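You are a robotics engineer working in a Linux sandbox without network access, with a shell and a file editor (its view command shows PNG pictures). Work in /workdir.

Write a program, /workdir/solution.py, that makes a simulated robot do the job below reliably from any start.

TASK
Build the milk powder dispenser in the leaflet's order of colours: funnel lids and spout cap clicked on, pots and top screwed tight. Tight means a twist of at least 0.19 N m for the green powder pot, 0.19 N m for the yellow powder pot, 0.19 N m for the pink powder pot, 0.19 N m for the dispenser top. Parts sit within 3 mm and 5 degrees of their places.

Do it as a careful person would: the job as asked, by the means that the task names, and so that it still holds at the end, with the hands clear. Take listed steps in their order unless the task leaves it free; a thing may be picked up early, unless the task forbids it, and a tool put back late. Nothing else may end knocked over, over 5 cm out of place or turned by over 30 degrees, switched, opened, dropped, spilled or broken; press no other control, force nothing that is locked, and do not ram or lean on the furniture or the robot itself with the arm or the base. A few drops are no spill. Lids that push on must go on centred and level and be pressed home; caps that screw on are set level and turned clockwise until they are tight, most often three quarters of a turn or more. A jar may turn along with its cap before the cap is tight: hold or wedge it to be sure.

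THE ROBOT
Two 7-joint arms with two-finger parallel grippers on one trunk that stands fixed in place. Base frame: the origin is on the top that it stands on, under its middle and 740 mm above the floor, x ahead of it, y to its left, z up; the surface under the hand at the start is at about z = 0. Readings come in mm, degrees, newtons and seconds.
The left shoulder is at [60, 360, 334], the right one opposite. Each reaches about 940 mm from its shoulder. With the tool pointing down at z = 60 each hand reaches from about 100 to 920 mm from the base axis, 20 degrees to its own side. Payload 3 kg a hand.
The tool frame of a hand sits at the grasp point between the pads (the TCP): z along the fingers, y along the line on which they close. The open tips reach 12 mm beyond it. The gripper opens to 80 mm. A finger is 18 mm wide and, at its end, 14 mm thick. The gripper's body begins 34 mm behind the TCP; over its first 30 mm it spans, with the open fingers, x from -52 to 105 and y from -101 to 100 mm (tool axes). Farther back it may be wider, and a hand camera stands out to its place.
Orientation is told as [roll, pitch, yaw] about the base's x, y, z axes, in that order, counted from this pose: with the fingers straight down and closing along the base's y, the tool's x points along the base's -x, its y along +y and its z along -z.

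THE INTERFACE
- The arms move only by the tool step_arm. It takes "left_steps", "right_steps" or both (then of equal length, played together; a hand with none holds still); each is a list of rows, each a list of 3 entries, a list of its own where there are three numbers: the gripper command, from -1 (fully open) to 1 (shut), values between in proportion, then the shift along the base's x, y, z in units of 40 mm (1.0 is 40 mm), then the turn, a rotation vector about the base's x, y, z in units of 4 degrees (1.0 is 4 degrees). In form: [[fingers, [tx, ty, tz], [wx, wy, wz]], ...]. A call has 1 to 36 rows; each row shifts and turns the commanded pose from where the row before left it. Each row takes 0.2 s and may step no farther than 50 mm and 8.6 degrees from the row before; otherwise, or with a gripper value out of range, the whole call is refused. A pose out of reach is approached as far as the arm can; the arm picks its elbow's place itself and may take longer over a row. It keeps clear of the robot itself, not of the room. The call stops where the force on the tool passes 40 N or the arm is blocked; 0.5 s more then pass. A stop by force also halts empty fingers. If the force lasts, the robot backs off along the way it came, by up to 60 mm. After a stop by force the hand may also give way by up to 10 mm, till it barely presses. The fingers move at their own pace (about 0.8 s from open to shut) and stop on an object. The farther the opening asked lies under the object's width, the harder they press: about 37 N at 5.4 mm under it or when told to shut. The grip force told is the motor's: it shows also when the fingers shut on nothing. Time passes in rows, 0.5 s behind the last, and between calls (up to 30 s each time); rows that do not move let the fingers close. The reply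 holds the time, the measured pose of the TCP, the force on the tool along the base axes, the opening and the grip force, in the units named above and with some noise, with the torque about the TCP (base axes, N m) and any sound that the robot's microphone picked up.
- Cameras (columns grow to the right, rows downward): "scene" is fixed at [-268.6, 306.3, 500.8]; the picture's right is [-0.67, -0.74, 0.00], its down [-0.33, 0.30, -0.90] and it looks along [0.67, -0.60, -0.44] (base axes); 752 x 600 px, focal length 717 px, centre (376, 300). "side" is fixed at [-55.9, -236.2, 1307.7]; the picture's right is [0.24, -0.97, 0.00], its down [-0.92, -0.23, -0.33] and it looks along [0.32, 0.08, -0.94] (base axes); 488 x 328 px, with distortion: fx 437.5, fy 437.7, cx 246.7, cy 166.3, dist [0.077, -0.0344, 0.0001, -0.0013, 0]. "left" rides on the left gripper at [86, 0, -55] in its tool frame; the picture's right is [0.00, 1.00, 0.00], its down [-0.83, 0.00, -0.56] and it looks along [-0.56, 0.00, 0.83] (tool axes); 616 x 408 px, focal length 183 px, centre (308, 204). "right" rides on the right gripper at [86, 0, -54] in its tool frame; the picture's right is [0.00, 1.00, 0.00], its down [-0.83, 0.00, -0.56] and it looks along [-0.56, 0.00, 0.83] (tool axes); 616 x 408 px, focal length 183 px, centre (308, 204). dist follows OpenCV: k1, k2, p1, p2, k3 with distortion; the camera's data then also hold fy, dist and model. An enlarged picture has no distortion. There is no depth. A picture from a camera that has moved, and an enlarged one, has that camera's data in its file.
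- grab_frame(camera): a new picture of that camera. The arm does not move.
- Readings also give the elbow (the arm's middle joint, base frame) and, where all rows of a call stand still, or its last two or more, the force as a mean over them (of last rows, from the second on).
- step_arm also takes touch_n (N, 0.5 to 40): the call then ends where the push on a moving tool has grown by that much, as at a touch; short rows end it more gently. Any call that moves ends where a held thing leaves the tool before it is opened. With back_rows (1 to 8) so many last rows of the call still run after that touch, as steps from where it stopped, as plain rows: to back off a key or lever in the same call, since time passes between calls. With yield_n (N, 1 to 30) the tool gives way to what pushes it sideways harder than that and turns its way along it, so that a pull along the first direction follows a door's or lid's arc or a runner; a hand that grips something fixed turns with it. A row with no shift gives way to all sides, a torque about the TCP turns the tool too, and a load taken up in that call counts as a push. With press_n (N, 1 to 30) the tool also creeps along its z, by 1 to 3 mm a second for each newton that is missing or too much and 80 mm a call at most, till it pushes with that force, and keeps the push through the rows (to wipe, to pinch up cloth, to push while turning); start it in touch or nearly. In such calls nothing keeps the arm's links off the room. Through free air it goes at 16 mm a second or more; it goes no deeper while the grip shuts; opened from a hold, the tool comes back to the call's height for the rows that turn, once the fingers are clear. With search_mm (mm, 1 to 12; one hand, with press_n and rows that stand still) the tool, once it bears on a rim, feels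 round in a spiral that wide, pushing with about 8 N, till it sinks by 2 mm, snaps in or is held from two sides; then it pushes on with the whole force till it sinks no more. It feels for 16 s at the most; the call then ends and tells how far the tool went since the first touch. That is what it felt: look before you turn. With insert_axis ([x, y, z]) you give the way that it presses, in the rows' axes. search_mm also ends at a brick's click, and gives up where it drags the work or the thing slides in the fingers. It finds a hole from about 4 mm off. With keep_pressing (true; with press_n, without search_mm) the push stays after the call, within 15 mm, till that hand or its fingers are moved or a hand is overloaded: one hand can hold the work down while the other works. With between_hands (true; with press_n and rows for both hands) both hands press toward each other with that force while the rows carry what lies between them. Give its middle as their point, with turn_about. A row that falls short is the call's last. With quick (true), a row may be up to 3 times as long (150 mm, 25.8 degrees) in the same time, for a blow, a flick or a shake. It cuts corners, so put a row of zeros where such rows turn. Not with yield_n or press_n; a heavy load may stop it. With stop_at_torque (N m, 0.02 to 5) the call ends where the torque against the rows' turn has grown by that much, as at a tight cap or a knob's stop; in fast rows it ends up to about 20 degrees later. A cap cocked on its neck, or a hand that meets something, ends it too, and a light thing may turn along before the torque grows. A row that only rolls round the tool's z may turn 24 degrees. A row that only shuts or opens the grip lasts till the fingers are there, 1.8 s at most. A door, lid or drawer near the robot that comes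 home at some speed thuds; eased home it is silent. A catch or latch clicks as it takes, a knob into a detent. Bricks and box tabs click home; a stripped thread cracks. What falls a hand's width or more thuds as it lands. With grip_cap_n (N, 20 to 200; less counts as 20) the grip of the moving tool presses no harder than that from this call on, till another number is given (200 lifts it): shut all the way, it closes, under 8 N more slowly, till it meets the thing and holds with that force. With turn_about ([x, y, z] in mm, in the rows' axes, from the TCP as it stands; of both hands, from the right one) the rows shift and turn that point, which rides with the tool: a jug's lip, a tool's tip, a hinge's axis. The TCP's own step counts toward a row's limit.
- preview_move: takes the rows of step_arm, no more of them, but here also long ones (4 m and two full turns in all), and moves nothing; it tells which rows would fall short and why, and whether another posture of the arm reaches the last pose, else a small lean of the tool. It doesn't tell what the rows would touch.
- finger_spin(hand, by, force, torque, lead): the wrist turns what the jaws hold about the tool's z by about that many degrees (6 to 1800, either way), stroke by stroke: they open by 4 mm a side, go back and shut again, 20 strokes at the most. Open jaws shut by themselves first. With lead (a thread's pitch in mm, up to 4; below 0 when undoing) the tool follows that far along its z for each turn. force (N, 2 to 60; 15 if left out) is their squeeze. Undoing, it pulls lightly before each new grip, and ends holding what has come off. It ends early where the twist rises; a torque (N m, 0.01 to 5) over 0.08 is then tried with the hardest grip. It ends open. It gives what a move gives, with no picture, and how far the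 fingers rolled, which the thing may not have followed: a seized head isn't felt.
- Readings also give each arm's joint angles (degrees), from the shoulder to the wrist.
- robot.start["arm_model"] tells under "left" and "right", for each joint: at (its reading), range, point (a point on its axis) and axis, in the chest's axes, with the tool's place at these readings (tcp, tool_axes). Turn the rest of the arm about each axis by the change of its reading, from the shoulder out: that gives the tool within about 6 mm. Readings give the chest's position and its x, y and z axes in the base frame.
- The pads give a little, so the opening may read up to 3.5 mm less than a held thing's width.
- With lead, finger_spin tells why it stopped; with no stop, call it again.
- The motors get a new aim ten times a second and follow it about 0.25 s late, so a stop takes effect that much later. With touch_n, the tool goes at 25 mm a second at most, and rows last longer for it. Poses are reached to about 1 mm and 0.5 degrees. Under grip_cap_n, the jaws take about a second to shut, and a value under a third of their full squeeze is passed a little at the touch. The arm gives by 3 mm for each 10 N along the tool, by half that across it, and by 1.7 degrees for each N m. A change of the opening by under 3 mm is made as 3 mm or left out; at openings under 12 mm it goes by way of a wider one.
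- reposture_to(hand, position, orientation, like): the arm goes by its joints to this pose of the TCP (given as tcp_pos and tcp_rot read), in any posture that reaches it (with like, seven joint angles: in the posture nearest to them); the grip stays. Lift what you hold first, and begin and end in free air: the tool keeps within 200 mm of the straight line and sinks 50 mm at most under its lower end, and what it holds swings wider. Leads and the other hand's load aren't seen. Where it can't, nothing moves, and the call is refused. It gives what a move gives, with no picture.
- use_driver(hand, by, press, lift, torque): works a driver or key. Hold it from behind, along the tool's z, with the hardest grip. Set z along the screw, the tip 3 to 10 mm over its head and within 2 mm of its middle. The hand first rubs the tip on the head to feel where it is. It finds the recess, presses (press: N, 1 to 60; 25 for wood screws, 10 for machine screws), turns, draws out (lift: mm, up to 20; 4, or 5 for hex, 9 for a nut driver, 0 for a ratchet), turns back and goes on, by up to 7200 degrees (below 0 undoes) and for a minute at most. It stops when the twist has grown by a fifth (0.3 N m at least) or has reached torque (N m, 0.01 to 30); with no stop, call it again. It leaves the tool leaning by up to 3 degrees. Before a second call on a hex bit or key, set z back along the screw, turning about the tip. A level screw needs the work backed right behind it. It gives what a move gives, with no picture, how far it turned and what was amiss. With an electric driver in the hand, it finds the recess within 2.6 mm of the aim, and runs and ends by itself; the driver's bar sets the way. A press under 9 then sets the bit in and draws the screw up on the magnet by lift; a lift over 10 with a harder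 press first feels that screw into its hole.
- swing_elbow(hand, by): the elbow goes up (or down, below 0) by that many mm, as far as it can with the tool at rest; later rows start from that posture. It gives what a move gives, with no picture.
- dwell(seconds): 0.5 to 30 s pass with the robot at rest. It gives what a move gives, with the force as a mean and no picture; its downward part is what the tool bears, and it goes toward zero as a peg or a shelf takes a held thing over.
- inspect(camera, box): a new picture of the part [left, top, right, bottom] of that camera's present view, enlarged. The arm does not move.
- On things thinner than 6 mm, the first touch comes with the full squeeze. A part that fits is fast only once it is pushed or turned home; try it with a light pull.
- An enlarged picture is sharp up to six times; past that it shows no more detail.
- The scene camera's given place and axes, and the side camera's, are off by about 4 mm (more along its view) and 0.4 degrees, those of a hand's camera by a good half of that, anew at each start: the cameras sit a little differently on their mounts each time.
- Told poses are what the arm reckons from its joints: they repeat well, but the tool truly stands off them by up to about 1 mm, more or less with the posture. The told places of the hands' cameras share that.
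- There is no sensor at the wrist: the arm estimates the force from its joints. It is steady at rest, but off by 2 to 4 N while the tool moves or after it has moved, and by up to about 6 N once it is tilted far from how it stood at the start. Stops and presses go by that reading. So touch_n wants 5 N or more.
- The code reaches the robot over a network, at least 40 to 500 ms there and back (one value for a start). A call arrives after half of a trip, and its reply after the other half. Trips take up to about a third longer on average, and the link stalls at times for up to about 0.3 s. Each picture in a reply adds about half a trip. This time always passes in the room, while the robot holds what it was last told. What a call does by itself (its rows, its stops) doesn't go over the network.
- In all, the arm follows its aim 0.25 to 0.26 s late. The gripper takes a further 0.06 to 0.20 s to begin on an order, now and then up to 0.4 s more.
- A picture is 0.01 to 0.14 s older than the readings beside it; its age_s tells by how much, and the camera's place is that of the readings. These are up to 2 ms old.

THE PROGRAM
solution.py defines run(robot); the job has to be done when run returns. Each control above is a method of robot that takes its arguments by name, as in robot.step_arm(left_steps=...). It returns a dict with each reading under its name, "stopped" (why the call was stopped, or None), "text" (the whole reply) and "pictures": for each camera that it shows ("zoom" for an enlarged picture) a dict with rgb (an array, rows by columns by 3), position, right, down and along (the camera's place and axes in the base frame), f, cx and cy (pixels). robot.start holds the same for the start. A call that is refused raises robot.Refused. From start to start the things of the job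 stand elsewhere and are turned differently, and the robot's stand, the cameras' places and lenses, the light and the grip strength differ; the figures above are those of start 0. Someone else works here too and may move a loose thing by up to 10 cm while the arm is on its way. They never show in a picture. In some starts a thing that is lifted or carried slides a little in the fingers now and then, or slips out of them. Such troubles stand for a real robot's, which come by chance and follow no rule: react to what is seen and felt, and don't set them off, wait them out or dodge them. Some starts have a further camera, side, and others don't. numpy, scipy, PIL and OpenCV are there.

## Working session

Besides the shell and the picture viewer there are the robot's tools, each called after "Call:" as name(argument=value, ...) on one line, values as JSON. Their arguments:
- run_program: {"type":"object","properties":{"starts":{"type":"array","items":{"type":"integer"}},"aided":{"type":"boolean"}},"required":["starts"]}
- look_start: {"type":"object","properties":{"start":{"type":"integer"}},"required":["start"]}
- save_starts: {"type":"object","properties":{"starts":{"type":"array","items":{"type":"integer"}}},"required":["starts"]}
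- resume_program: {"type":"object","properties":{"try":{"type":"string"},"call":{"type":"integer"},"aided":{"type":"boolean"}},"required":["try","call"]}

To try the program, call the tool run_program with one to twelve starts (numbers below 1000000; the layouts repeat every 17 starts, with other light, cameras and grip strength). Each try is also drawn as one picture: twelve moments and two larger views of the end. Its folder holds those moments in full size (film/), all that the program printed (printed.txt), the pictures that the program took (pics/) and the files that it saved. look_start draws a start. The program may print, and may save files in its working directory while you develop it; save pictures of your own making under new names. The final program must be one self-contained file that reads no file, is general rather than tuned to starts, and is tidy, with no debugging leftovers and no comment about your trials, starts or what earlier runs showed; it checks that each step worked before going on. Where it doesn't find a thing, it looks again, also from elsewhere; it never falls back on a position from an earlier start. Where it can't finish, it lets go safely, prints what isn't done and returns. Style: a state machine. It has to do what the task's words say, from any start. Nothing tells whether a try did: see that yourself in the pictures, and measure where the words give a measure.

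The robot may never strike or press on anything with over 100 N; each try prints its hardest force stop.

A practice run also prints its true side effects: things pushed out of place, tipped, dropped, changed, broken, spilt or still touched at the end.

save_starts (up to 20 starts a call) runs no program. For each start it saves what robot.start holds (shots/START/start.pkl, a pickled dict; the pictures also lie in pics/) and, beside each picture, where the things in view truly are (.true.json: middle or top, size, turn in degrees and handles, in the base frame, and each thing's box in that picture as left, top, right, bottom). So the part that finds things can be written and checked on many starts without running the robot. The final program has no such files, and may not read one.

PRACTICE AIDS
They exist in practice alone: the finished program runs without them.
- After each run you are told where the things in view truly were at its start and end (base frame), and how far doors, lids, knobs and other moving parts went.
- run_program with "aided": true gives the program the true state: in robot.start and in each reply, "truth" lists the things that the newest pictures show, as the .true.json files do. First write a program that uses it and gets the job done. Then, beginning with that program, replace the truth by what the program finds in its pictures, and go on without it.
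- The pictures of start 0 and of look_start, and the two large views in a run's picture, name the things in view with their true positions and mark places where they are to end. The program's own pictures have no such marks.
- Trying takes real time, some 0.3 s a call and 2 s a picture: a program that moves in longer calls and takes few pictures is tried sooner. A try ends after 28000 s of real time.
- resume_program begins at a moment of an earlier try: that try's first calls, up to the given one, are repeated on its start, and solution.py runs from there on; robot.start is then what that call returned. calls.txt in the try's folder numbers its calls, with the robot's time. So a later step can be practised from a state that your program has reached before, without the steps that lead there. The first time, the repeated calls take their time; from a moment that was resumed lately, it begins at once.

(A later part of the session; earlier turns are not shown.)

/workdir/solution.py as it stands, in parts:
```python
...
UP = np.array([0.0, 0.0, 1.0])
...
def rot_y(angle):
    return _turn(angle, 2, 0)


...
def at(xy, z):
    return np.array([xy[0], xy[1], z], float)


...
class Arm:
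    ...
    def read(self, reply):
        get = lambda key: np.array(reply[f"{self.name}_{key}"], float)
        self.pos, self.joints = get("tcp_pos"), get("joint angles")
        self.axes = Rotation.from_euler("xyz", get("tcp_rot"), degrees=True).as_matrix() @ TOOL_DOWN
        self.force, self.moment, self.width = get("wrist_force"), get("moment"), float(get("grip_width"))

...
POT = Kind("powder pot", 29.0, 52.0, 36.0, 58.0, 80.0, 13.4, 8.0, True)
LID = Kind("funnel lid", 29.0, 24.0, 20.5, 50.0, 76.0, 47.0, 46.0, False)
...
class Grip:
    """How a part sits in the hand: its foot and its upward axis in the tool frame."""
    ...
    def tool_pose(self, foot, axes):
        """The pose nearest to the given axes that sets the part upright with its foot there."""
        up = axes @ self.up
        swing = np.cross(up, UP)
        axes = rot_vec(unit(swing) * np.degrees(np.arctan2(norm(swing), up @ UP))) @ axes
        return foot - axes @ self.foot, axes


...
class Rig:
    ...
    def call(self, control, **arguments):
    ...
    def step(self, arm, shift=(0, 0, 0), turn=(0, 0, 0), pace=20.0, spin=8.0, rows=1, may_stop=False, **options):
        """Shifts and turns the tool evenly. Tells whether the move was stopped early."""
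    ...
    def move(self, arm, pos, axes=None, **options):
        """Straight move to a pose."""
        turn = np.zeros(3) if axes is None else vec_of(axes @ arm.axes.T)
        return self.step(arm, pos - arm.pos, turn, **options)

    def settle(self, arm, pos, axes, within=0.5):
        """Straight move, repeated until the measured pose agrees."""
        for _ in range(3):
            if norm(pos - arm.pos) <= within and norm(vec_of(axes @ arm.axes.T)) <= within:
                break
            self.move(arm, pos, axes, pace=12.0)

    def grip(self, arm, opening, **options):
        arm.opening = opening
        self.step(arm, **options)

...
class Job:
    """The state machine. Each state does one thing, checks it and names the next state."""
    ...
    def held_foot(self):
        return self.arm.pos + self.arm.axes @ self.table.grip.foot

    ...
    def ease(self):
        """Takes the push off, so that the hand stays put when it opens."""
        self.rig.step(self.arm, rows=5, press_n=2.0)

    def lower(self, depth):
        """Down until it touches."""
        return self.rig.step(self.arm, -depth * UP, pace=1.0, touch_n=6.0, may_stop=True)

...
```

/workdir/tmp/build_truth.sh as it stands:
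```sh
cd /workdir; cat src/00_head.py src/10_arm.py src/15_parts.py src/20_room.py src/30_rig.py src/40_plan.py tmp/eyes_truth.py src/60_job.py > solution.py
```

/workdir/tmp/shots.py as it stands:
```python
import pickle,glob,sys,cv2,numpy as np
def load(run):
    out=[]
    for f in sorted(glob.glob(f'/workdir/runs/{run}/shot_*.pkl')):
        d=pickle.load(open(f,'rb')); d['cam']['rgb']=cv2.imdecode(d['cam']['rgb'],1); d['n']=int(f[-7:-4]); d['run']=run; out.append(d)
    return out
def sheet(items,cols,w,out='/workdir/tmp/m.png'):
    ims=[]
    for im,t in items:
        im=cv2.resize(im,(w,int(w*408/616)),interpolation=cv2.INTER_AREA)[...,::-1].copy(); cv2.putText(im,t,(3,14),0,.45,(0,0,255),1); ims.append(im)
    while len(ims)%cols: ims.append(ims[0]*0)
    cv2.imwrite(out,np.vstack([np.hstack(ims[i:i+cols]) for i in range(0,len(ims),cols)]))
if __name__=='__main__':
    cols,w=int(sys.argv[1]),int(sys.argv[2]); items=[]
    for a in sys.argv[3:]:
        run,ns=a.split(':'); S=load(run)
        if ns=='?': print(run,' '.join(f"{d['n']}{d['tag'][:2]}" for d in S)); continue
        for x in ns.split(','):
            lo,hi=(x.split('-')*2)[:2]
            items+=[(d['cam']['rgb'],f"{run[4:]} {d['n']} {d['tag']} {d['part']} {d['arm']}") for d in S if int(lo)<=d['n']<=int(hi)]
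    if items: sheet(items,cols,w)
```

Call:
run_program(starts=[13,0,8,2], aided=true)

```text
start 13: the program crashed; ended at 198 s after 165 calls; force stops 1, the hardest at 40 N; side effects: pd lid pink is still touched; picture: runs/013_start13/film.png
truly, at the start (base frame, mm): blue powder pot middle [261.0, -145.0, 26.0], turned 72.0 degrees; blue funnel lid middle [144.0, -191.0, 12.0], turned 83.0 degrees; green powder pot middle [381.0, -297.0, 26.0], turned 51.0 degrees; green funnel lid middle [305.0, -6.0, 12.0], turned -179.0 degrees; yellow powder pot middle [100.0, 83.0, 26.0], turned -154.0 degrees; yellow funnel lid middle [217.0, 70.0, 12.0], turned -60.0 degrees; pink powder pot middle [594.0, -471.0, 26.0], turned -54.0 degrees; pink funnel lid middle [496.0, -367.0, 12.0], turned -33.0 degrees; spout cap middle [232.0, -251.0, 6.0], turned -48.0 degrees; dispenser top middle [37.0, 158.0, 14.0], turned -15.0 degrees; dispenser leaflet middle [496.0, 60.0, 133.0], turned -48.0 degrees
truly, at the end (base frame, mm): blue powder pot middle [261.0, -145.0, 26.0], turned 72.0 degrees; blue funnel lid middle [144.0, -191.0, 12.0], turned 83.0 degrees; green powder pot middle [381.0, -297.0, 26.0], turned 51.0 degrees; green funnel lid middle [305.0, -6.0, 12.0], turned -179.0 degrees; yellow powder pot middle [100.0, 83.0, 26.0], turned -154.0 degrees; yellow funnel lid middle [217.0, 70.0, 12.0], turned -60.0 degrees; pink powder pot middle [594.0, -471.0, 26.0], turned -54.0 degrees; pink funnel lid middle [486.0, -343.0, 12.0], turned -29.0 degrees; spout cap middle [232.0, -251.0, 6.0], turned -48.0 degrees; dispenser top middle [37.0, 158.0, 14.0], turned -15.0 degrees; dispenser leaflet middle [496.0, 60.0, 133.0], turned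 -48.0 degrees
ressed w 46.3 foot in tool [-1.3  0.5 20.2] tilt 0 F [0.2 0.4 2.7] []
   MOVED pink funnel lid [ 493. -358.] {'name': 'pink funnel lid', 'centre': [488.0, -349.0, 12.0], 'size': [58.0, 58.0, 24.0], 'yaw': -31.0, 'tilt': 0, 'foot_top_z': [0.0, 24.0]}
level 21.5 (2, 3, 0) shut w 46.3 foot in tool [-2.7 -0.  20.9] tilt 0 F [-2.1 -0.7  1.1] []
   carried w 46.3 foot in tool [-2.7 -0.4 20.6] tilt 0 F [0.3 0.6 0.6] []
   pressed w 46.3 foot in tool [-2.8  0.5 20.3] tilt 0 F [-0.5 -0.6  2.9] []
   MOVED pink funnel lid [ 488. -349.] {'name': 'pink funnel lid', 'centre': [487.0, -339.0, 12.0], 'size': [58.0, 58.0, 24.0], 'yaw': -29.0, 'tilt': 0, 'foot_top_z': [0.0, 24.0]}
level 16.0 (0, 0, 0) shut w 53.3 foot in tool [-0.1  0.4 16.4] tilt 0 F [-0.8 -0.2  1.5] []
   carried w 53.3 foot in tool [-0.3 -0.  16.9] tilt 0 F [-1.1 -0.1  0.7] []
   pressed w 53.5 foot in tool [ 0.9 -0.1 14.2] tilt 0 F [0.6 1.5 3. ] []
   MOVED pink funnel lid [ 487. -339.] {'name': 'pink funnel lid', 'centre': [488.0, -348.0, 12.0], 'size': [58.0, 58.0, 24.0], 'yaw': -29.0, 'tilt': 0, 'foot_top_z': [0.0, 24.0]}
level 16.0 (2, 3, 0) shut w 53.3 foot in tool [-1.3 -0.  15.7] tilt 0 F [-1.3  0.5  0.9] []
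   carried w 53.3 foot in tool [-1.8 -0.2 14.6] tilt 0 F [-0.8 -0.6  0.4] []
   pressed w 53.5 foot in tool [-0.7  0.7 14.2] tilt 0 F [-1.1  0.7  2.9] []
   MOVED pink funnel lid [ 488. -348.] {'name': 'pink funnel lid', 'centre': [486.0, -343.0, 12.0], 'size': [58.0, 58.0, 24.0], 'yaw': -29.0, 'tilt': 0, 'foot_top_z': [0.0, 24.0]}
level 31.5 (0, 0, 0) shut w 18.5 foot in tool [-0.3  0.5 31. ] tilt 0 F [-0.7 -1.2  2. ] []
   carried w 18.5 foot in tool [-0.2  0.2 31.7] tilt 0 F [-0.9 -0.7  1.5] []
Traceback (most recent call last):
  File "solution.py", line 1147, in run
    rig.step(arm,-55*UP); j.lower(9.); rig.step(arm,rows=8,press_n=30.); j.ease(); state('   pressed',lid); drop(opening)
                                       ~~~~~~~~^^^^^^^^^^^^^^^^^^^^^^^^
  File "solution.py", line 532, in step
    raise Trouble(f"the {arm.name} hand was stopped: {reply['stopped']}")
<run_path>.Trouble: the right hand was stopped: stopped in row 4 (right hand): the force on the tool passed its limit at 40 N (the readings are from after the stop); the commanded pose is now the measured one

start 0: the program ran to its end; ended at 86 s after 69 calls; force stops 0; side effects: none; picture: runs/013_start0/film.png
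truly, at the start (base frame, mm): blue powder pot middle [484.0, -239.0, 26.0], turned 4.0 degrees; blue funnel lid middle [213.0, 66.0, 12.0], turned -110.0 degrees; green powder pot middle [513.0, -356.0, 26.0], turned 35.0 degrees; green funnel lid middle [256.0, -172.0, 12.0], turned 108.0 degrees; yellow powder pot middle [170.0, -89.0, 26.0], turned -77.0 degrees; yellow funnel lid middle [423.0, -136.0, 12.0], turned 23.0 degrees; pink powder pot middle [336.0, -23.0, 26.0], turned -119.0 degrees; pink funnel lid middle [370.0, -408.0, 12.0], turned -148.0 degrees; spout cap middle [278.0, -360.0, 6.0], turned 124.0 degrees; dispenser top middle [312.0, -276.0, 14.0], turned 163.0 degrees; dispenser leaflet middle [505.0, 90.0, 133.0], turned -49.0 degrees
truly, at the end (base frame, mm): blue powder pot middle [479.0, -239.0, 26.0], turned 3.0 degrees; blue funnel lid middle [213.0, 66.0, 12.0], turned -110.0 degrees; green powder pot middle [513.0, -356.0, 26.0], turned 35.0 degrees; green funnel lid middle [256.0, -172.0, 12.0], turned 108.0 degrees; yellow powder pot middle [170.0, -89.0, 26.0], turned -77.0 degrees; yellow funnel lid middle [479.0, -239.0, 58.0], turned 5.0 degrees; pink powder pot middle [336.0, -23.0, 26.0], turned -119.0 degrees; pink funnel lid middle [370.0, -408.0, 12.0], turned -148.0 degrees; spout cap middle [278.0, -360.0, 6.0], turned 124.0 degrees; dispenser top middle [312.0, -276.0, 14.0], turned 163.0 degrees; dispenser leaflet middle [505.0, 90.0, 133.0], turned -49.0 degrees
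lid w 52.0 foot in tool [-0.4 -0.4 14.5] tilt 0 F [-1.5 -2.4  0.4] []
TRIAL yellow funnel lid (1.5, 0) 12.0 landed 47.3 pressed 47.0 rel [  0.   0. -34.] seat moved [-2. -1.] tilts 0 0 []
TRIAL yellow funnel lid (0, 2.5) 12.0 landed 51.7 pressed 51.6 rel [ -0.7   2.7 -38. ] seat moved [1. 0.] tilts 0 0 []
TRIAL yellow funnel lid (-3.5, 0) 12.0 landed 51.7 pressed 48.7 rel [ -6.3  -1.  -35. ] seat moved [-1.  0.] tilts 11 0 []
TRIAL yellow funnel lid (0, -5) 12.0 landed 52.9 pressed 51.8 rel [  0.6  -5.  -38. ] seat moved [0. 1.] tilts 0 0 []
   call 63 step_arm ['heard: snap']
TRIAL yellow funnel lid (2, 1.5) 30.0 landed 47.3 pressed 46.0 rel [  0.   0. -32.] seat moved [-2.  0.] tilts 0 0 ['heard: snap']
snapped w 56.3 foot in tool [-1.3  0.7 14.9] tilt 0 F [ 0.8 -3.2  1.6] []
free w 76.3 foot in tool [-1.2 -0.  75.8] tilt 0 F [-2.1 -2.3  0.9] []

start 8: the program ran to its end; ended at 133 s after 115 calls; force stops 0; side effects: none; picture: runs/013_start8/film.png
truly, at the start (base frame, mm): blue powder pot middle [428.0, -190.0, 26.0], turned 136.0 degrees; blue funnel lid middle [123.0, 44.0, 12.0], turned 137.0 degrees; green powder pot middle [658.0, -294.0, 26.0], turned -72.0 degrees; green funnel lid middle [563.0, -376.0, 12.0], turned -155.0 degrees; yellow powder pot middle [41.0, 188.0, 26.0], turned -40.0 degrees; yellow funnel lid middle [223.0, -57.0, 12.0], turned 120.0 degrees; pink powder pot middle [342.0, -34.0, 26.0], turned 88.0 degrees; pink funnel lid middle [314.0, -164.0, 12.0], turned -87.0 degrees; spout cap middle [280.0, 124.0, 6.0], turned -98.0 degrees; dispenser top middle [122.0, -193.0, 14.0], turned -140.0 degrees; dispenser leaflet middle [560.0, 71.0, 133.0], turned -47.0 degrees
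truly, at the end (base frame, mm): blue powder pot middle [425.0, -186.0, 26.0], turned 138.0 degrees; blue funnel lid middle [123.0, 44.0, 12.0], turned 137.0 degrees; green powder pot middle [658.0, -294.0, 26.0], turned -72.0 degrees; green funnel lid middle [563.0, -376.0, 12.0], turned -155.0 degrees; yellow powder pot middle [41.0, 188.0, 26.0], turned -40.0 degrees; yellow funnel lid middle [223.0, -57.0, 12.0], turned 120.0 degrees; pink powder pot middle [342.0, -34.0, 26.0], turned 88.0 degrees; pink funnel lid middle [425.0, -186.0, 59.0], turned -85.0 degrees; spout cap middle [425.0, -186.0, 71.0], turned -142.0 degrees; dispenser top middle [122.0, -193.0, 14.0], turned -140.0 degrees; dispenser leaflet middle [560.0, 71.0, 133.0], turned -47.0 degrees
lid w 18.4 foot in tool [-0.4  0.3 30.2] tilt 0 F [ 0.9 -0.4  1.4] []
TRIAL pink funnel lid (1.5, 0) 12.0 landed 47.3 pressed 47.1 rel [  0.   0. -33.] seat moved [-1.  0.] tilts 0 0 []
TRIAL pink funnel lid (0, 2.5) 12.0 landed 51.6 pressed 51.1 rel [ -0.1   2.2 -37. ] seat moved [0. 0.] tilts 1 0 []
TRIAL pink funnel lid (-3.5, 0) 12.0 landed 50.1 pressed 48.4 rel [ -0.5   0.9 -35. ] seat moved [2. 1.] tilts 5 0 []
TRIAL pink funnel lid (0, -5) 12.0 landed 51.9 pressed 51.2 rel [  2.1  -5.7 -37. ] seat moved [1. 1.] tilts 1 0 []
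TRIAL pink funnel lid (2, 1.5) 30.0 landed 51.5 pressed 48.7 rel [  3.5   2.  -36. ] seat moved [2. 0.] tilts 5 0 []
snapped w 18.4 foot in tool [-0.7 -0.8 29.9] tilt 5 F [0.2 1.3 4.7] []
free w 44.2 foot in tool [-2.8 -0.3 90.2] tilt 6 F [0.5 0.  1.7] []
cap w 25.8 foot in tool [-0.4  0.  14.6] tilt 0 F [ 1.1 -0.9  0.5] []
TRIAL spout cap (1.5, 0) 5.0 landed 22.0 pressed 20.1 rel [  0.5  -0.9 -14. ] seat moved [-1.  0.] tilts 0 0 []
   call 90 step_arm ['heard: snap']
TRIAL spout cap (0, 2.5) 5.0 landed 25.1 pressed 24.9 rel [ -1.    1.7 -18. ] seat moved [0. 0.] tilts 0 0 ['heard: snap']
TRIAL spout cap (-3.5, 0) 5.0 landed 24.6 pressed 24.5 rel [ -3.6   0.2 -18. ] seat moved [0. 0.] tilts 1 0 []
   call 110 step_arm ['heard: snap']
TRIAL spout cap (1.5, 1) 25.0 landed 20.3 pressed 18.5 rel [  0.   0. -12.] seat moved [-2.  1.] tilts 0 0 ['heard: snap']
free w 50.0 foot in tool [-0.7  0.8 74.2] tilt 0 F [-1.8  0.  -2.6] []

start 2: the program ran to its end; ended at 121 s after 84 calls; force stops 0; side effects: none; picture: runs/013_start2/film.png
truly, at the start (base frame, mm): blue powder pot middle [154.0, -219.0, 26.0], turned 64.0 degrees; blue funnel lid middle [273.0, 65.0, 12.0], turned -50.0 degrees; green powder pot middle [476.0, -384.0, 26.0], turned -157.0 degrees; green funnel lid middle [262.0, -280.0, 12.0], turned -165.0 degrees; yellow powder pot middle [156.0, -10.0, 26.0], turned 64.0 degrees; yellow funnel lid middle [230.0, -173.0, 12.0], turned 56.0 degrees; pink powder pot middle [320.0, -66.0, 26.0], turned -3.0 degrees; pink funnel lid middle [436.0, -252.0, 12.0], turned -172.0 degrees; spout cap middle [73.0, -157.0, 6.0], turned -119.0 degrees; dispenser top middle [318.0, -213.0, 14.0], turned 46.0 degrees; dispenser leaflet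 middle [592.0, 16.0, 133.0], turned -54.0 degrees
truly, at the end (base frame, mm): blue powder pot middle [154.0, -219.0, 26.0], turned 64.0 degrees; blue funnel lid middle [273.0, 65.0, 12.0], turned -50.0 degrees; green powder pot middle [321.0, -71.0, 80.0], turned -97.0 degrees; green funnel lid middle [262.0, -280.0, 12.0], turned -165.0 degrees; yellow powder pot middle [156.0, -10.0, 26.0], turned 64.0 degrees; yellow funnel lid middle [230.0, -173.0, 12.0], turned 56.0 degrees; pink powder pot middle [321.0, -70.0, 26.0], turned -138.0 degrees; pink funnel lid middle [321.0, -70.0, 58.0], turned -30.0 degrees; spout cap middle [73.0, -157.0, 6.0], turned -119.0 degrees; dispenser top middle [318.0, -213.0, 14.0], turned 46.0 degrees; dispenser leaflet middle [592.0, 16.0, 133.0], turned -54.0 degrees
lid w 18.0 foot in tool [ 0.5 -0.  30.9] tilt 0 F [-0.5 -0.8  1.4] []
   call 18 step_arm ['heard: snap']
TRIAL pink funnel lid (0, 0) 30.0 landed 47.3 pressed 45.2 rel [  0.   0. -32.] seat moved [0. 0.] tilts 0 0 ['heard: snap']
snapped w 18.0 foot in tool [ 1.  -0.1 30.3] tilt 0 F [-0.9 -0.9  2. ] []
free w 44.0 foot in tool [ 0.8  1.2 90.4] tilt 0 F [-1.6 -0.3  0.3] []
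TRIAL green powder pot (1.5, 0) 12.0 landed 8.4 pressed 7.8 rel [  0.   0. -22.] seat moved [1. 0.] tilts 0 0 []
TRIAL green powder pot (0, 2.5) 12.0 landed 12.1 pressed 7.8 rel [  0.   0. -22.] seat moved [-1. -2.] tilts 0 0 []
TRIAL green powder pot (-3.5, 0) 12.0 landed 14.8 pressed 14.4 rel [ -3.6  -0.2 -29. ] seat moved [0. 0.] tilts 1 0 []
TRIAL green powder pot (0, -5) 12.0 landed 15.0 pressed 14.7 rel [  0.6  -5.  -29. ] seat moved [0. 0.] tilts 0 0 []
TRIAL green powder pot (2, 1.5) 12.0 landed 14.8 pressed 7.5 rel [  0.9  -0.5 -22. ] seat moved [ 0. -3.] tilts 0 0 []
free w 80.1 foot in tool [ 0.5 -0.  95.1] tilt 0 F [ 0.  -0.8  1.8] []
```

```bash
cd /workdir; grep -v MOVED runs/013_start13/printed.txt | head -22; grep -v MOVED runs/013_start2/printed.txt | head
```

```text
level 14.5 (0, 0, 0) shut w 53.6 foot in tool [-0.9 -0.  14.3] tilt 0 F [-0.7 -1.4  1. ] []
   carried w 53.5 foot in tool [-0.5  0.1 13.8] tilt 0 F [-0.3 -0.2 -0.3] []
   pressed w 53.3 foot in tool [-0.6 -0.3 14.1] tilt 0 F [0.  0.6 2.1] []
level 14.5 (2, 3, 0) shut w 53.3 foot in tool [-1.1  0.1 14.9] tilt 0 F [-1.6 -0.2  0.7] []
   carried w 53.3 foot in tool [-1.9  0.  14.8] tilt 0 F [ 0.   0.1 -0.1] []
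   pressed w 53.3 foot in tool [-1.  -0.4 13.8] tilt 0 F [0.2 0.2 2.8] []
level 30.5 (0, 0, 0) shut w 18.8 foot in tool [ 0.1 -0.  30.9] tilt 0 F [-1.4 -0.9 -0.1] []
   carried w 18.8 foot in tool [-0.5 -0.3 31.3] tilt 0 F [0.4 0.  0.4] []
   pressed w 18.8 foot in tool [ 0.8  0.2 29.7] tilt 0 F [-1.  -0.2  1.1] []
level 30.5 (2, 3, 0) shut w 18.8 foot in tool [-2.8  0.3 30.3] tilt 0 F [-2.2  0.   0.3] []
   carried w 18.8 foot in tool [-2.1  0.6 30.7] tilt 0 F [-0.4  0.5  0. ] []
   pressed w 18.8 foot in tool [-2.   0.1 29.6] tilt 0 F [0.5 0.7 2.8] []
level 21.5 (0, 0, 0) shut w 46.3 foot in tool [-0.9  0.6 20.9] tilt 0 F [-0.5 -0.6  1.3] []
   carried w 46.3 foot in tool [-1.5  0.  21.3] tilt 0 F [0.3 0.  0.1] []
   pressed w 46.3 foot in tool [-1.3  0.5 20.2] tilt 0 F [0.2 0.4 2.7] []
level 21.5 (2, 3, 0) shut w 46.3 foot in tool [-2.7 -0.  20.9] tilt 0 F [-2.1 -0.7  1.1] []
   carried w 46.3 foot in tool [-2.7 -0.4 20.6] tilt 0 F [0.3 0.6 0.6] []
   pressed w 46.3 foot in tool [-2.8  0.5 20.3] tilt 0 F [-0.5 -0.6  2.9] []
level 16.0 (0, 0, 0) shut w 53.3 foot in tool [-0.1  0.4 16.4] tilt 0 F [-0.8 -0.2  1.5] []
   carried w 53.3 foot in tool [-0.3 -0.  16.9] tilt 0 F [-1.1 -0.1  0.7] []
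   pressed w 53.5 foot in tool [ 0.9 -0.1 14.2] tilt 0 F [0.6 1.5 3. ] []
level 16.0 (2, 3, 0) shut w 53.3 foot in tool [-1.3 -0.  15.7] tilt 0 F [-1.3  0.5  0.9] []
lid w 18.0 foot in tool [ 0.5 -0.  30.9] tilt 0 F [-0.5 -0.8  1.4] []
   call 18 step_arm ['heard: snap']
TRIAL pink funnel lid (0, 0) 30.0 landed 47.3 pressed 45.2 rel [  0.   0. -32.] seat moved [0. 0.] tilts 0 0 ['heard: snap']
snapped w 18.0 foot in tool [ 1.  -0.1 30.3] tilt 0 F [-0.9 -0.9  2. ] []
free w 44.0 foot in tool [ 0.8  1.2 90.4] tilt 0 F [-1.6 -0.3  0.3] []
TRIAL green powder pot (1.5, 0) 12.0 landed 8.4 pressed 7.8 rel [  0.   0. -22.] seat moved [1. 0.] tilts 0 0 []
TRIAL green powder pot (0, 2.5) 12.0 landed 12.1 pressed 7.8 rel [  0.   0. -22.] seat moved [-1. -2.] tilts 0 0 []
TRIAL green powder pot (-3.5, 0) 12.0 landed 14.8 pressed 14.4 rel [ -3.6  -0.2 -29. ] seat moved [0. 0.] tilts 1 0 []
TRIAL green powder pot (0, -5) 12.0 landed 15.0 pressed 14.7 rel [  0.6  -5.  -29. ] seat moved [0. 0.] tilts 0 0 []
TRIAL green powder pot (2, 1.5) 12.0 landed 14.8 pressed 7.5 rel [  0.9  -0.5 -22. ] seat moved [ 0. -3.] tilts 0 0 []
```

```bash
cd /workdir; sed -n 40,64p runs/011_start0/calls.txt | tr '\n' ';'; cat > tmp/e10.py <<'E'

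def run(robot):
    import warnings; warnings.simplefilter('ignore'); np.set_printoptions(precision=1,suppress=True,linewidth=200)
    j=Job(robot); rig,table,plan=j.rig,j.table,j.plan
    arm=min(rig.arms,key=lambda a:a.width); j.arm=arm; arm.opening=0.; T=j.eyes.T
    rig.call('grab_frame',camera=arm.name)
    part,seat=table.part(POT,'green'),table.part(LID,'blue'); seat.foot=46.
    axes0=arm.axes; table.grip=Grip(part,np.array([0,0,36.]),UP@axes0)
    def trial(off,force,turn=0,tilt=0):
        rig.call('grab_frame',camera=arm.name); seat.xy=np.array(T[seat.name]['centre'][:2])
        pos,axes=table.grip.tool_pose(at(seat.xy,seat.foot+13.4),axes0); pos=pos+axes@[*off,0]
        if tilt: axes=axes@rot_y(tilt); pos=at(seat.xy,seat.foot+13.4)-axes@table.grip.foot
        rig.move(arm,pos+25*UP,axes); rig.settle(arm,pos+9*UP,axes); j.lower(17.)
        z=j.held_foot()[2]-seat.foot
        rig.step(arm,turn=turn*UP,rows=5,press_n=force,may_stop=True); z2=j.held_foot()[2]-seat.foot; j.ease(); rig.call('grab_frame',camera=arm.name)
        a,b=T[part.name],T[seat.name]
        print('TRIAL',off,tilt,'landed %.1f pressed %.1f'%(z,z2),'rel',np.subtract(a['centre'],b['centre'])@axes,'seat moved',np.array(b['centre'][:2])-seat.xy,'tilts',a['tilt'],b['tilt'],rig.sounds); rig.sounds.clear()
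    for off,tilt in (((1.5,0),0),((0,2.3),0),((-2.3,0),0),((0,0),4),((0,-3.2),0)):
        trial(off,10.,0,tilt); rig.step(arm,25*UP); rig.call('grab_frame',camera=arm.name); print('   lifted: seat z',T[seat.name]['centre'])
        if T[seat.name]['centre'][2]>60: return
    trial((2.2,2),12.,-120.); rig.step(arm,15*UP); rig.call('grab_frame',camera=arm.name); print('   lifted: seat z',T[seat.name]['centre'])
E
sh tmp/build_truth.sh; cat tmp/e10.py >> solution.py
```

```text
40 59.7 s inspect;41 61.0 s step_arm;42 63.3 s step_arm;43 64.2 s step_arm;44 65.2 s step_arm;45 66.2 s step_arm;46 66.5 s grab_frame;47 68.6 s step_arm;48 68.9 s inspect;49 70.7 s step_arm;50 72.4 s reposture_to;51 73.4 s reposture_to;52 73.7 s inspect;53 74.1 s inspect;54 76.0 s step_arm;55 77.0 s step_arm;56 78.0 s step_arm;57 81.0 s step_arm;58 86.6 s step_arm;59 88.4 s step_arm;60 88.6 s grab_frame;61 90.1 s step_arm;62 92.9 s step_arm;63 94.8 s step_arm;64 100.4 s step_arm;
```

Call:
resume_program(try="011_start0", call=53, aided=true)

```text
start 0: the program ran to its end; ended at 88 s after 12 calls; force stops 0; side effects: pd pot green is still touched; picture: runs/014_start0/film.png
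truly, at the start (base frame, mm): blue powder pot middle [484.0, -239.0, 26.0], turned 4.0 degrees; blue funnel lid middle [213.0, 66.0, 12.0], turned -110.0 degrees; green powder pot middle [513.0, -356.0, 26.0], turned 35.0 degrees; green funnel lid middle [256.0, -172.0, 12.0], turned 108.0 degrees; yellow powder pot middle [170.0, -89.0, 26.0], turned -77.0 degrees; yellow funnel lid middle [423.0, -136.0, 12.0], turned 23.0 degrees; pink powder pot middle [336.0, -23.0, 26.0], turned -119.0 degrees; pink funnel lid middle [370.0, -408.0, 12.0], turned -148.0 degrees; spout cap middle [278.0, -360.0, 6.0], turned 124.0 degrees; dispenser top middle [312.0, -276.0, 14.0], turned 163.0 degrees; dispenser leaflet middle [505.0, 90.0, 133.0], turned -49.0 degrees
truly, at the end (base frame, mm): blue powder pot middle [482.0, -241.0, 53.0], turned 4.0 degrees; blue funnel lid middle [482.0, -241.0, 85.0], turned 169.0 degrees; green powder pot middle [482.0, -241.0, 112.0], turned 51.0 degrees; green funnel lid middle [256.0, -172.0, 12.0], turned 108.0 degrees; yellow powder pot middle [170.0, -89.0, 26.0], turned -77.0 degrees; yellow funnel lid middle [423.0, -136.0, 12.0], turned 23.0 degrees; pink powder pot middle [336.0, -23.0, 26.0], turned -119.0 degrees; pink funnel lid middle [370.0, -408.0, 12.0], turned -148.0 degrees; spout cap middle [278.0, -360.0, 6.0], turned 124.0 degrees; dispenser top middle [312.0, -276.0, 14.0], turned 163.0 degrees; dispenser leaflet middle [505.0, 90.0, 133.0], turned -49.0 degrees
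TRIAL (1.5, 0) 0 landed 13.8 pressed 13.7 rel [  0.   -0.1 -28. ] seat moved [ 0. -2.] tilts 0 0 []
   lifted: seat z [482.0, -241.0, 85.0]
```

```bash
cd /workdir; python3 tmp/shots.py 3 500 011_start1:1-5 011_start12:1-5 011_start5:1-2
```

```text
(no output)
```

View /workdir/tmp/m.png

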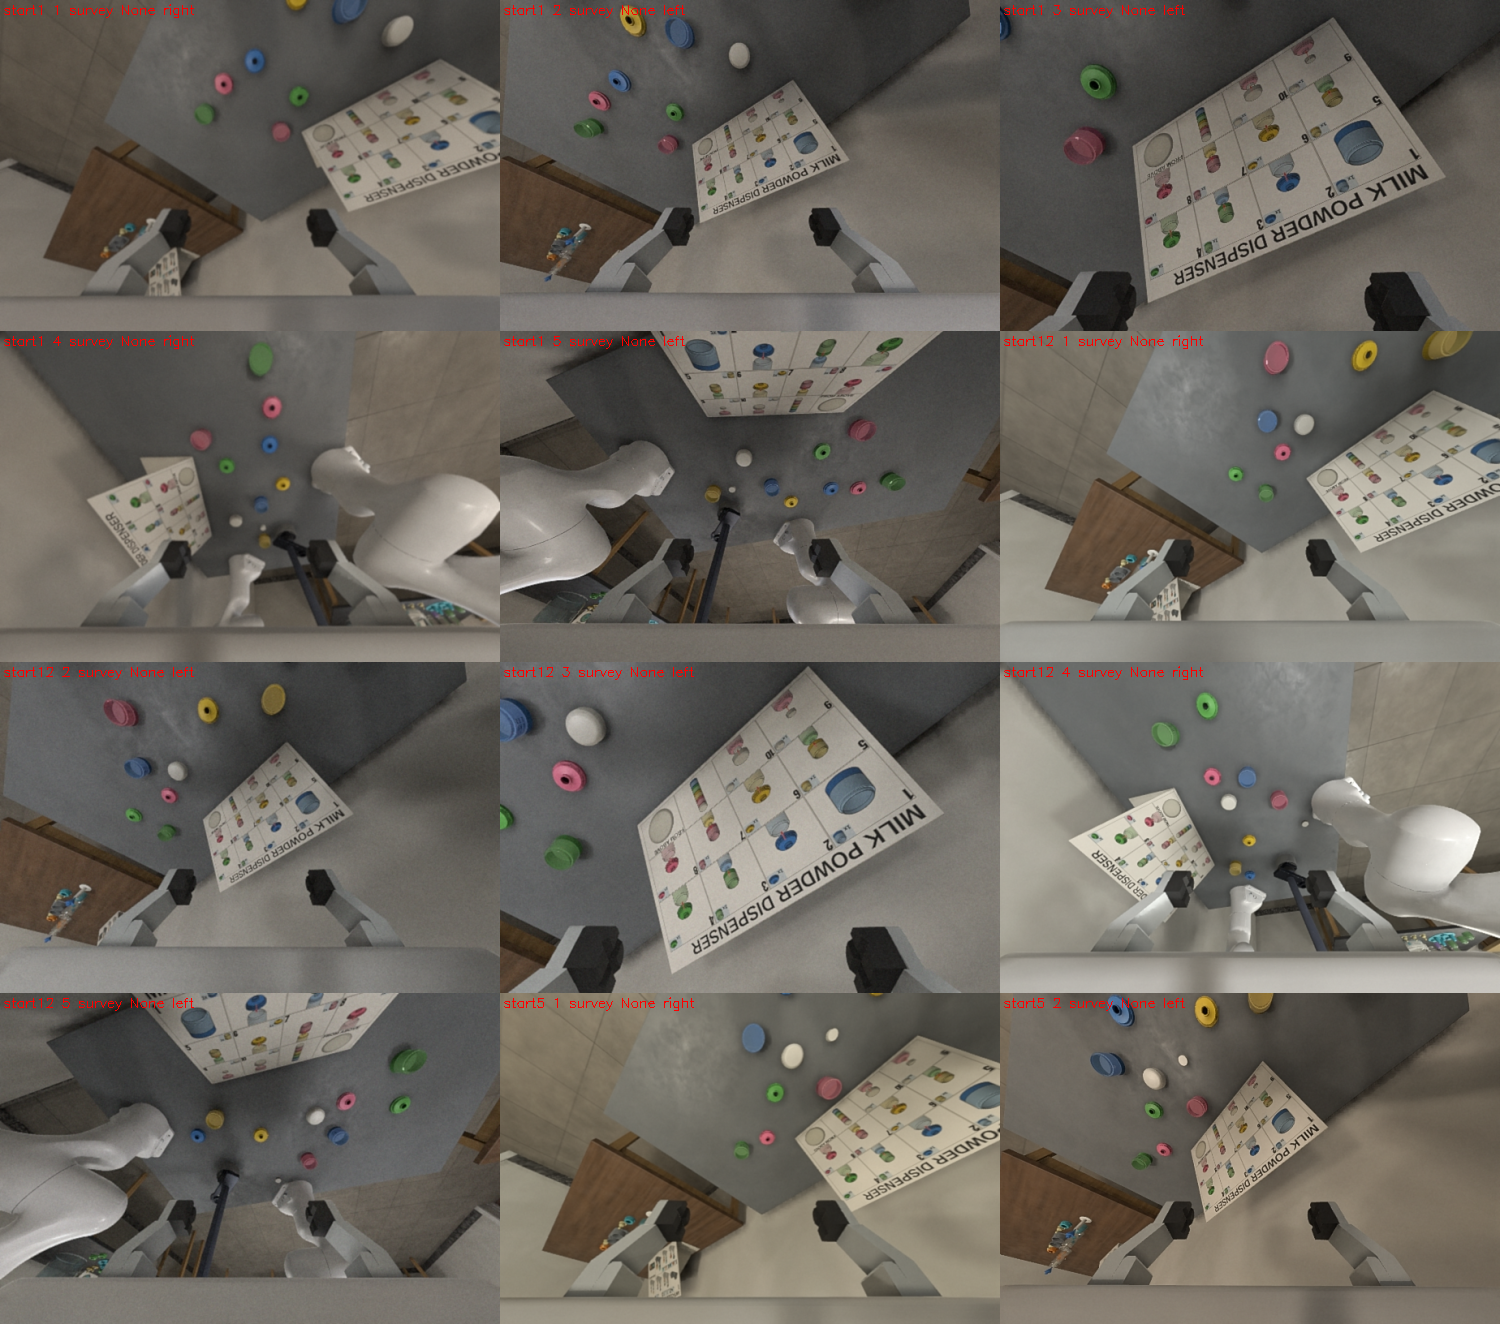

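```bash
cd /workdir; python3 - <<'E'
p='tmp/e10.py'; s=open(p).read()
a=s.index("    for off,tilt in")
s=s[:a]+'''    for off,tilt in (((0,2.3),0),((-2.3,0),0),((0,0),4),((0,0),8),((0,-3.2),0)):
        trial(off,10.,0,tilt); rig.step(arm,1*UP,turn=25*UP); rig.step(arm,3*UP,turn=15*UP); rig.step(arm,21*UP); rig.call('grab_frame',camera=arm.name); print('   lifted: seat z',T[seat.name]['centre'],T[seat.name]['yaw'])
        if T[seat.name]['centre'][2]>60: return
    trial((2.6,2),12.,-120.); rig.step(arm,15*UP); rig.call('grab_frame',camera=arm.name); print('   lifted: seat z',T[seat.name]['centre'])
'''
open(p,'w').write(s)
E
sh tmp/build_truth.sh; cat tmp/e10.py >> solution.py
```

```text
(no output)
```

Call:
resume_program(try="011_start0", call=53, aided=true)

```text
start 0: the program ran to its end; ended at 91 s after 14 calls; force stops 0; side effects: pd pot green is still touched; picture: runs/015_start0/film.png
truly, at the start (base frame, mm): blue powder pot middle [484.0, -239.0, 26.0], turned 4.0 degrees; blue funnel lid middle [213.0, 66.0, 12.0], turned -110.0 degrees; green powder pot middle [513.0, -356.0, 26.0], turned 35.0 degrees; green funnel lid middle [256.0, -172.0, 12.0], turned 108.0 degrees; yellow powder pot middle [170.0, -89.0, 26.0], turned -77.0 degrees; yellow funnel lid middle [423.0, -136.0, 12.0], turned 23.0 degrees; pink powder pot middle [336.0, -23.0, 26.0], turned -119.0 degrees; pink funnel lid middle [370.0, -408.0, 12.0], turned -148.0 degrees; spout cap middle [278.0, -360.0, 6.0], turned 124.0 degrees; dispenser top middle [312.0, -276.0, 14.0], turned 163.0 degrees; dispenser leaflet middle [505.0, 90.0, 133.0], turned -49.0 degrees
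truly, at the end (base frame, mm): blue powder pot middle [480.0, -239.0, 50.0], turned 43.0 degrees; blue funnel lid middle [480.0, -239.0, 82.0], turned -152.0 degrees; green powder pot middle [480.0, -239.0, 109.0], turned 91.0 degrees; green funnel lid middle [256.0, -172.0, 12.0], turned 108.0 degrees; yellow powder pot middle [170.0, -89.0, 26.0], turned -77.0 degrees; yellow funnel lid middle [423.0, -136.0, 12.0], turned 23.0 degrees; pink powder pot middle [336.0, -23.0, 26.0], turned -119.0 degrees; pink funnel lid middle [370.0, -408.0, 12.0], turned -148.0 degrees; spout cap middle [278.0, -360.0, 6.0], turned 124.0 degrees; dispenser top middle [312.0, -276.0, 14.0], turned 163.0 degrees; dispenser leaflet middle [505.0, 90.0, 133.0], turned -49.0 degrees
TRIAL (0, 2.3) 0 landed 13.7 pressed 13.6 rel [  0.   -0.1 -27. ] seat moved [-3.  0.] tilts 0 0 []
   lifted: seat z [480.0, -239.0, 82.0] -152.0
```

```bash
cd /workdir; python3 tmp/shots.py 3 560 011_start1:7,19,22,23,24,30,61,63,69,70,71,73,76,77,78
```

```text
(no output)
```

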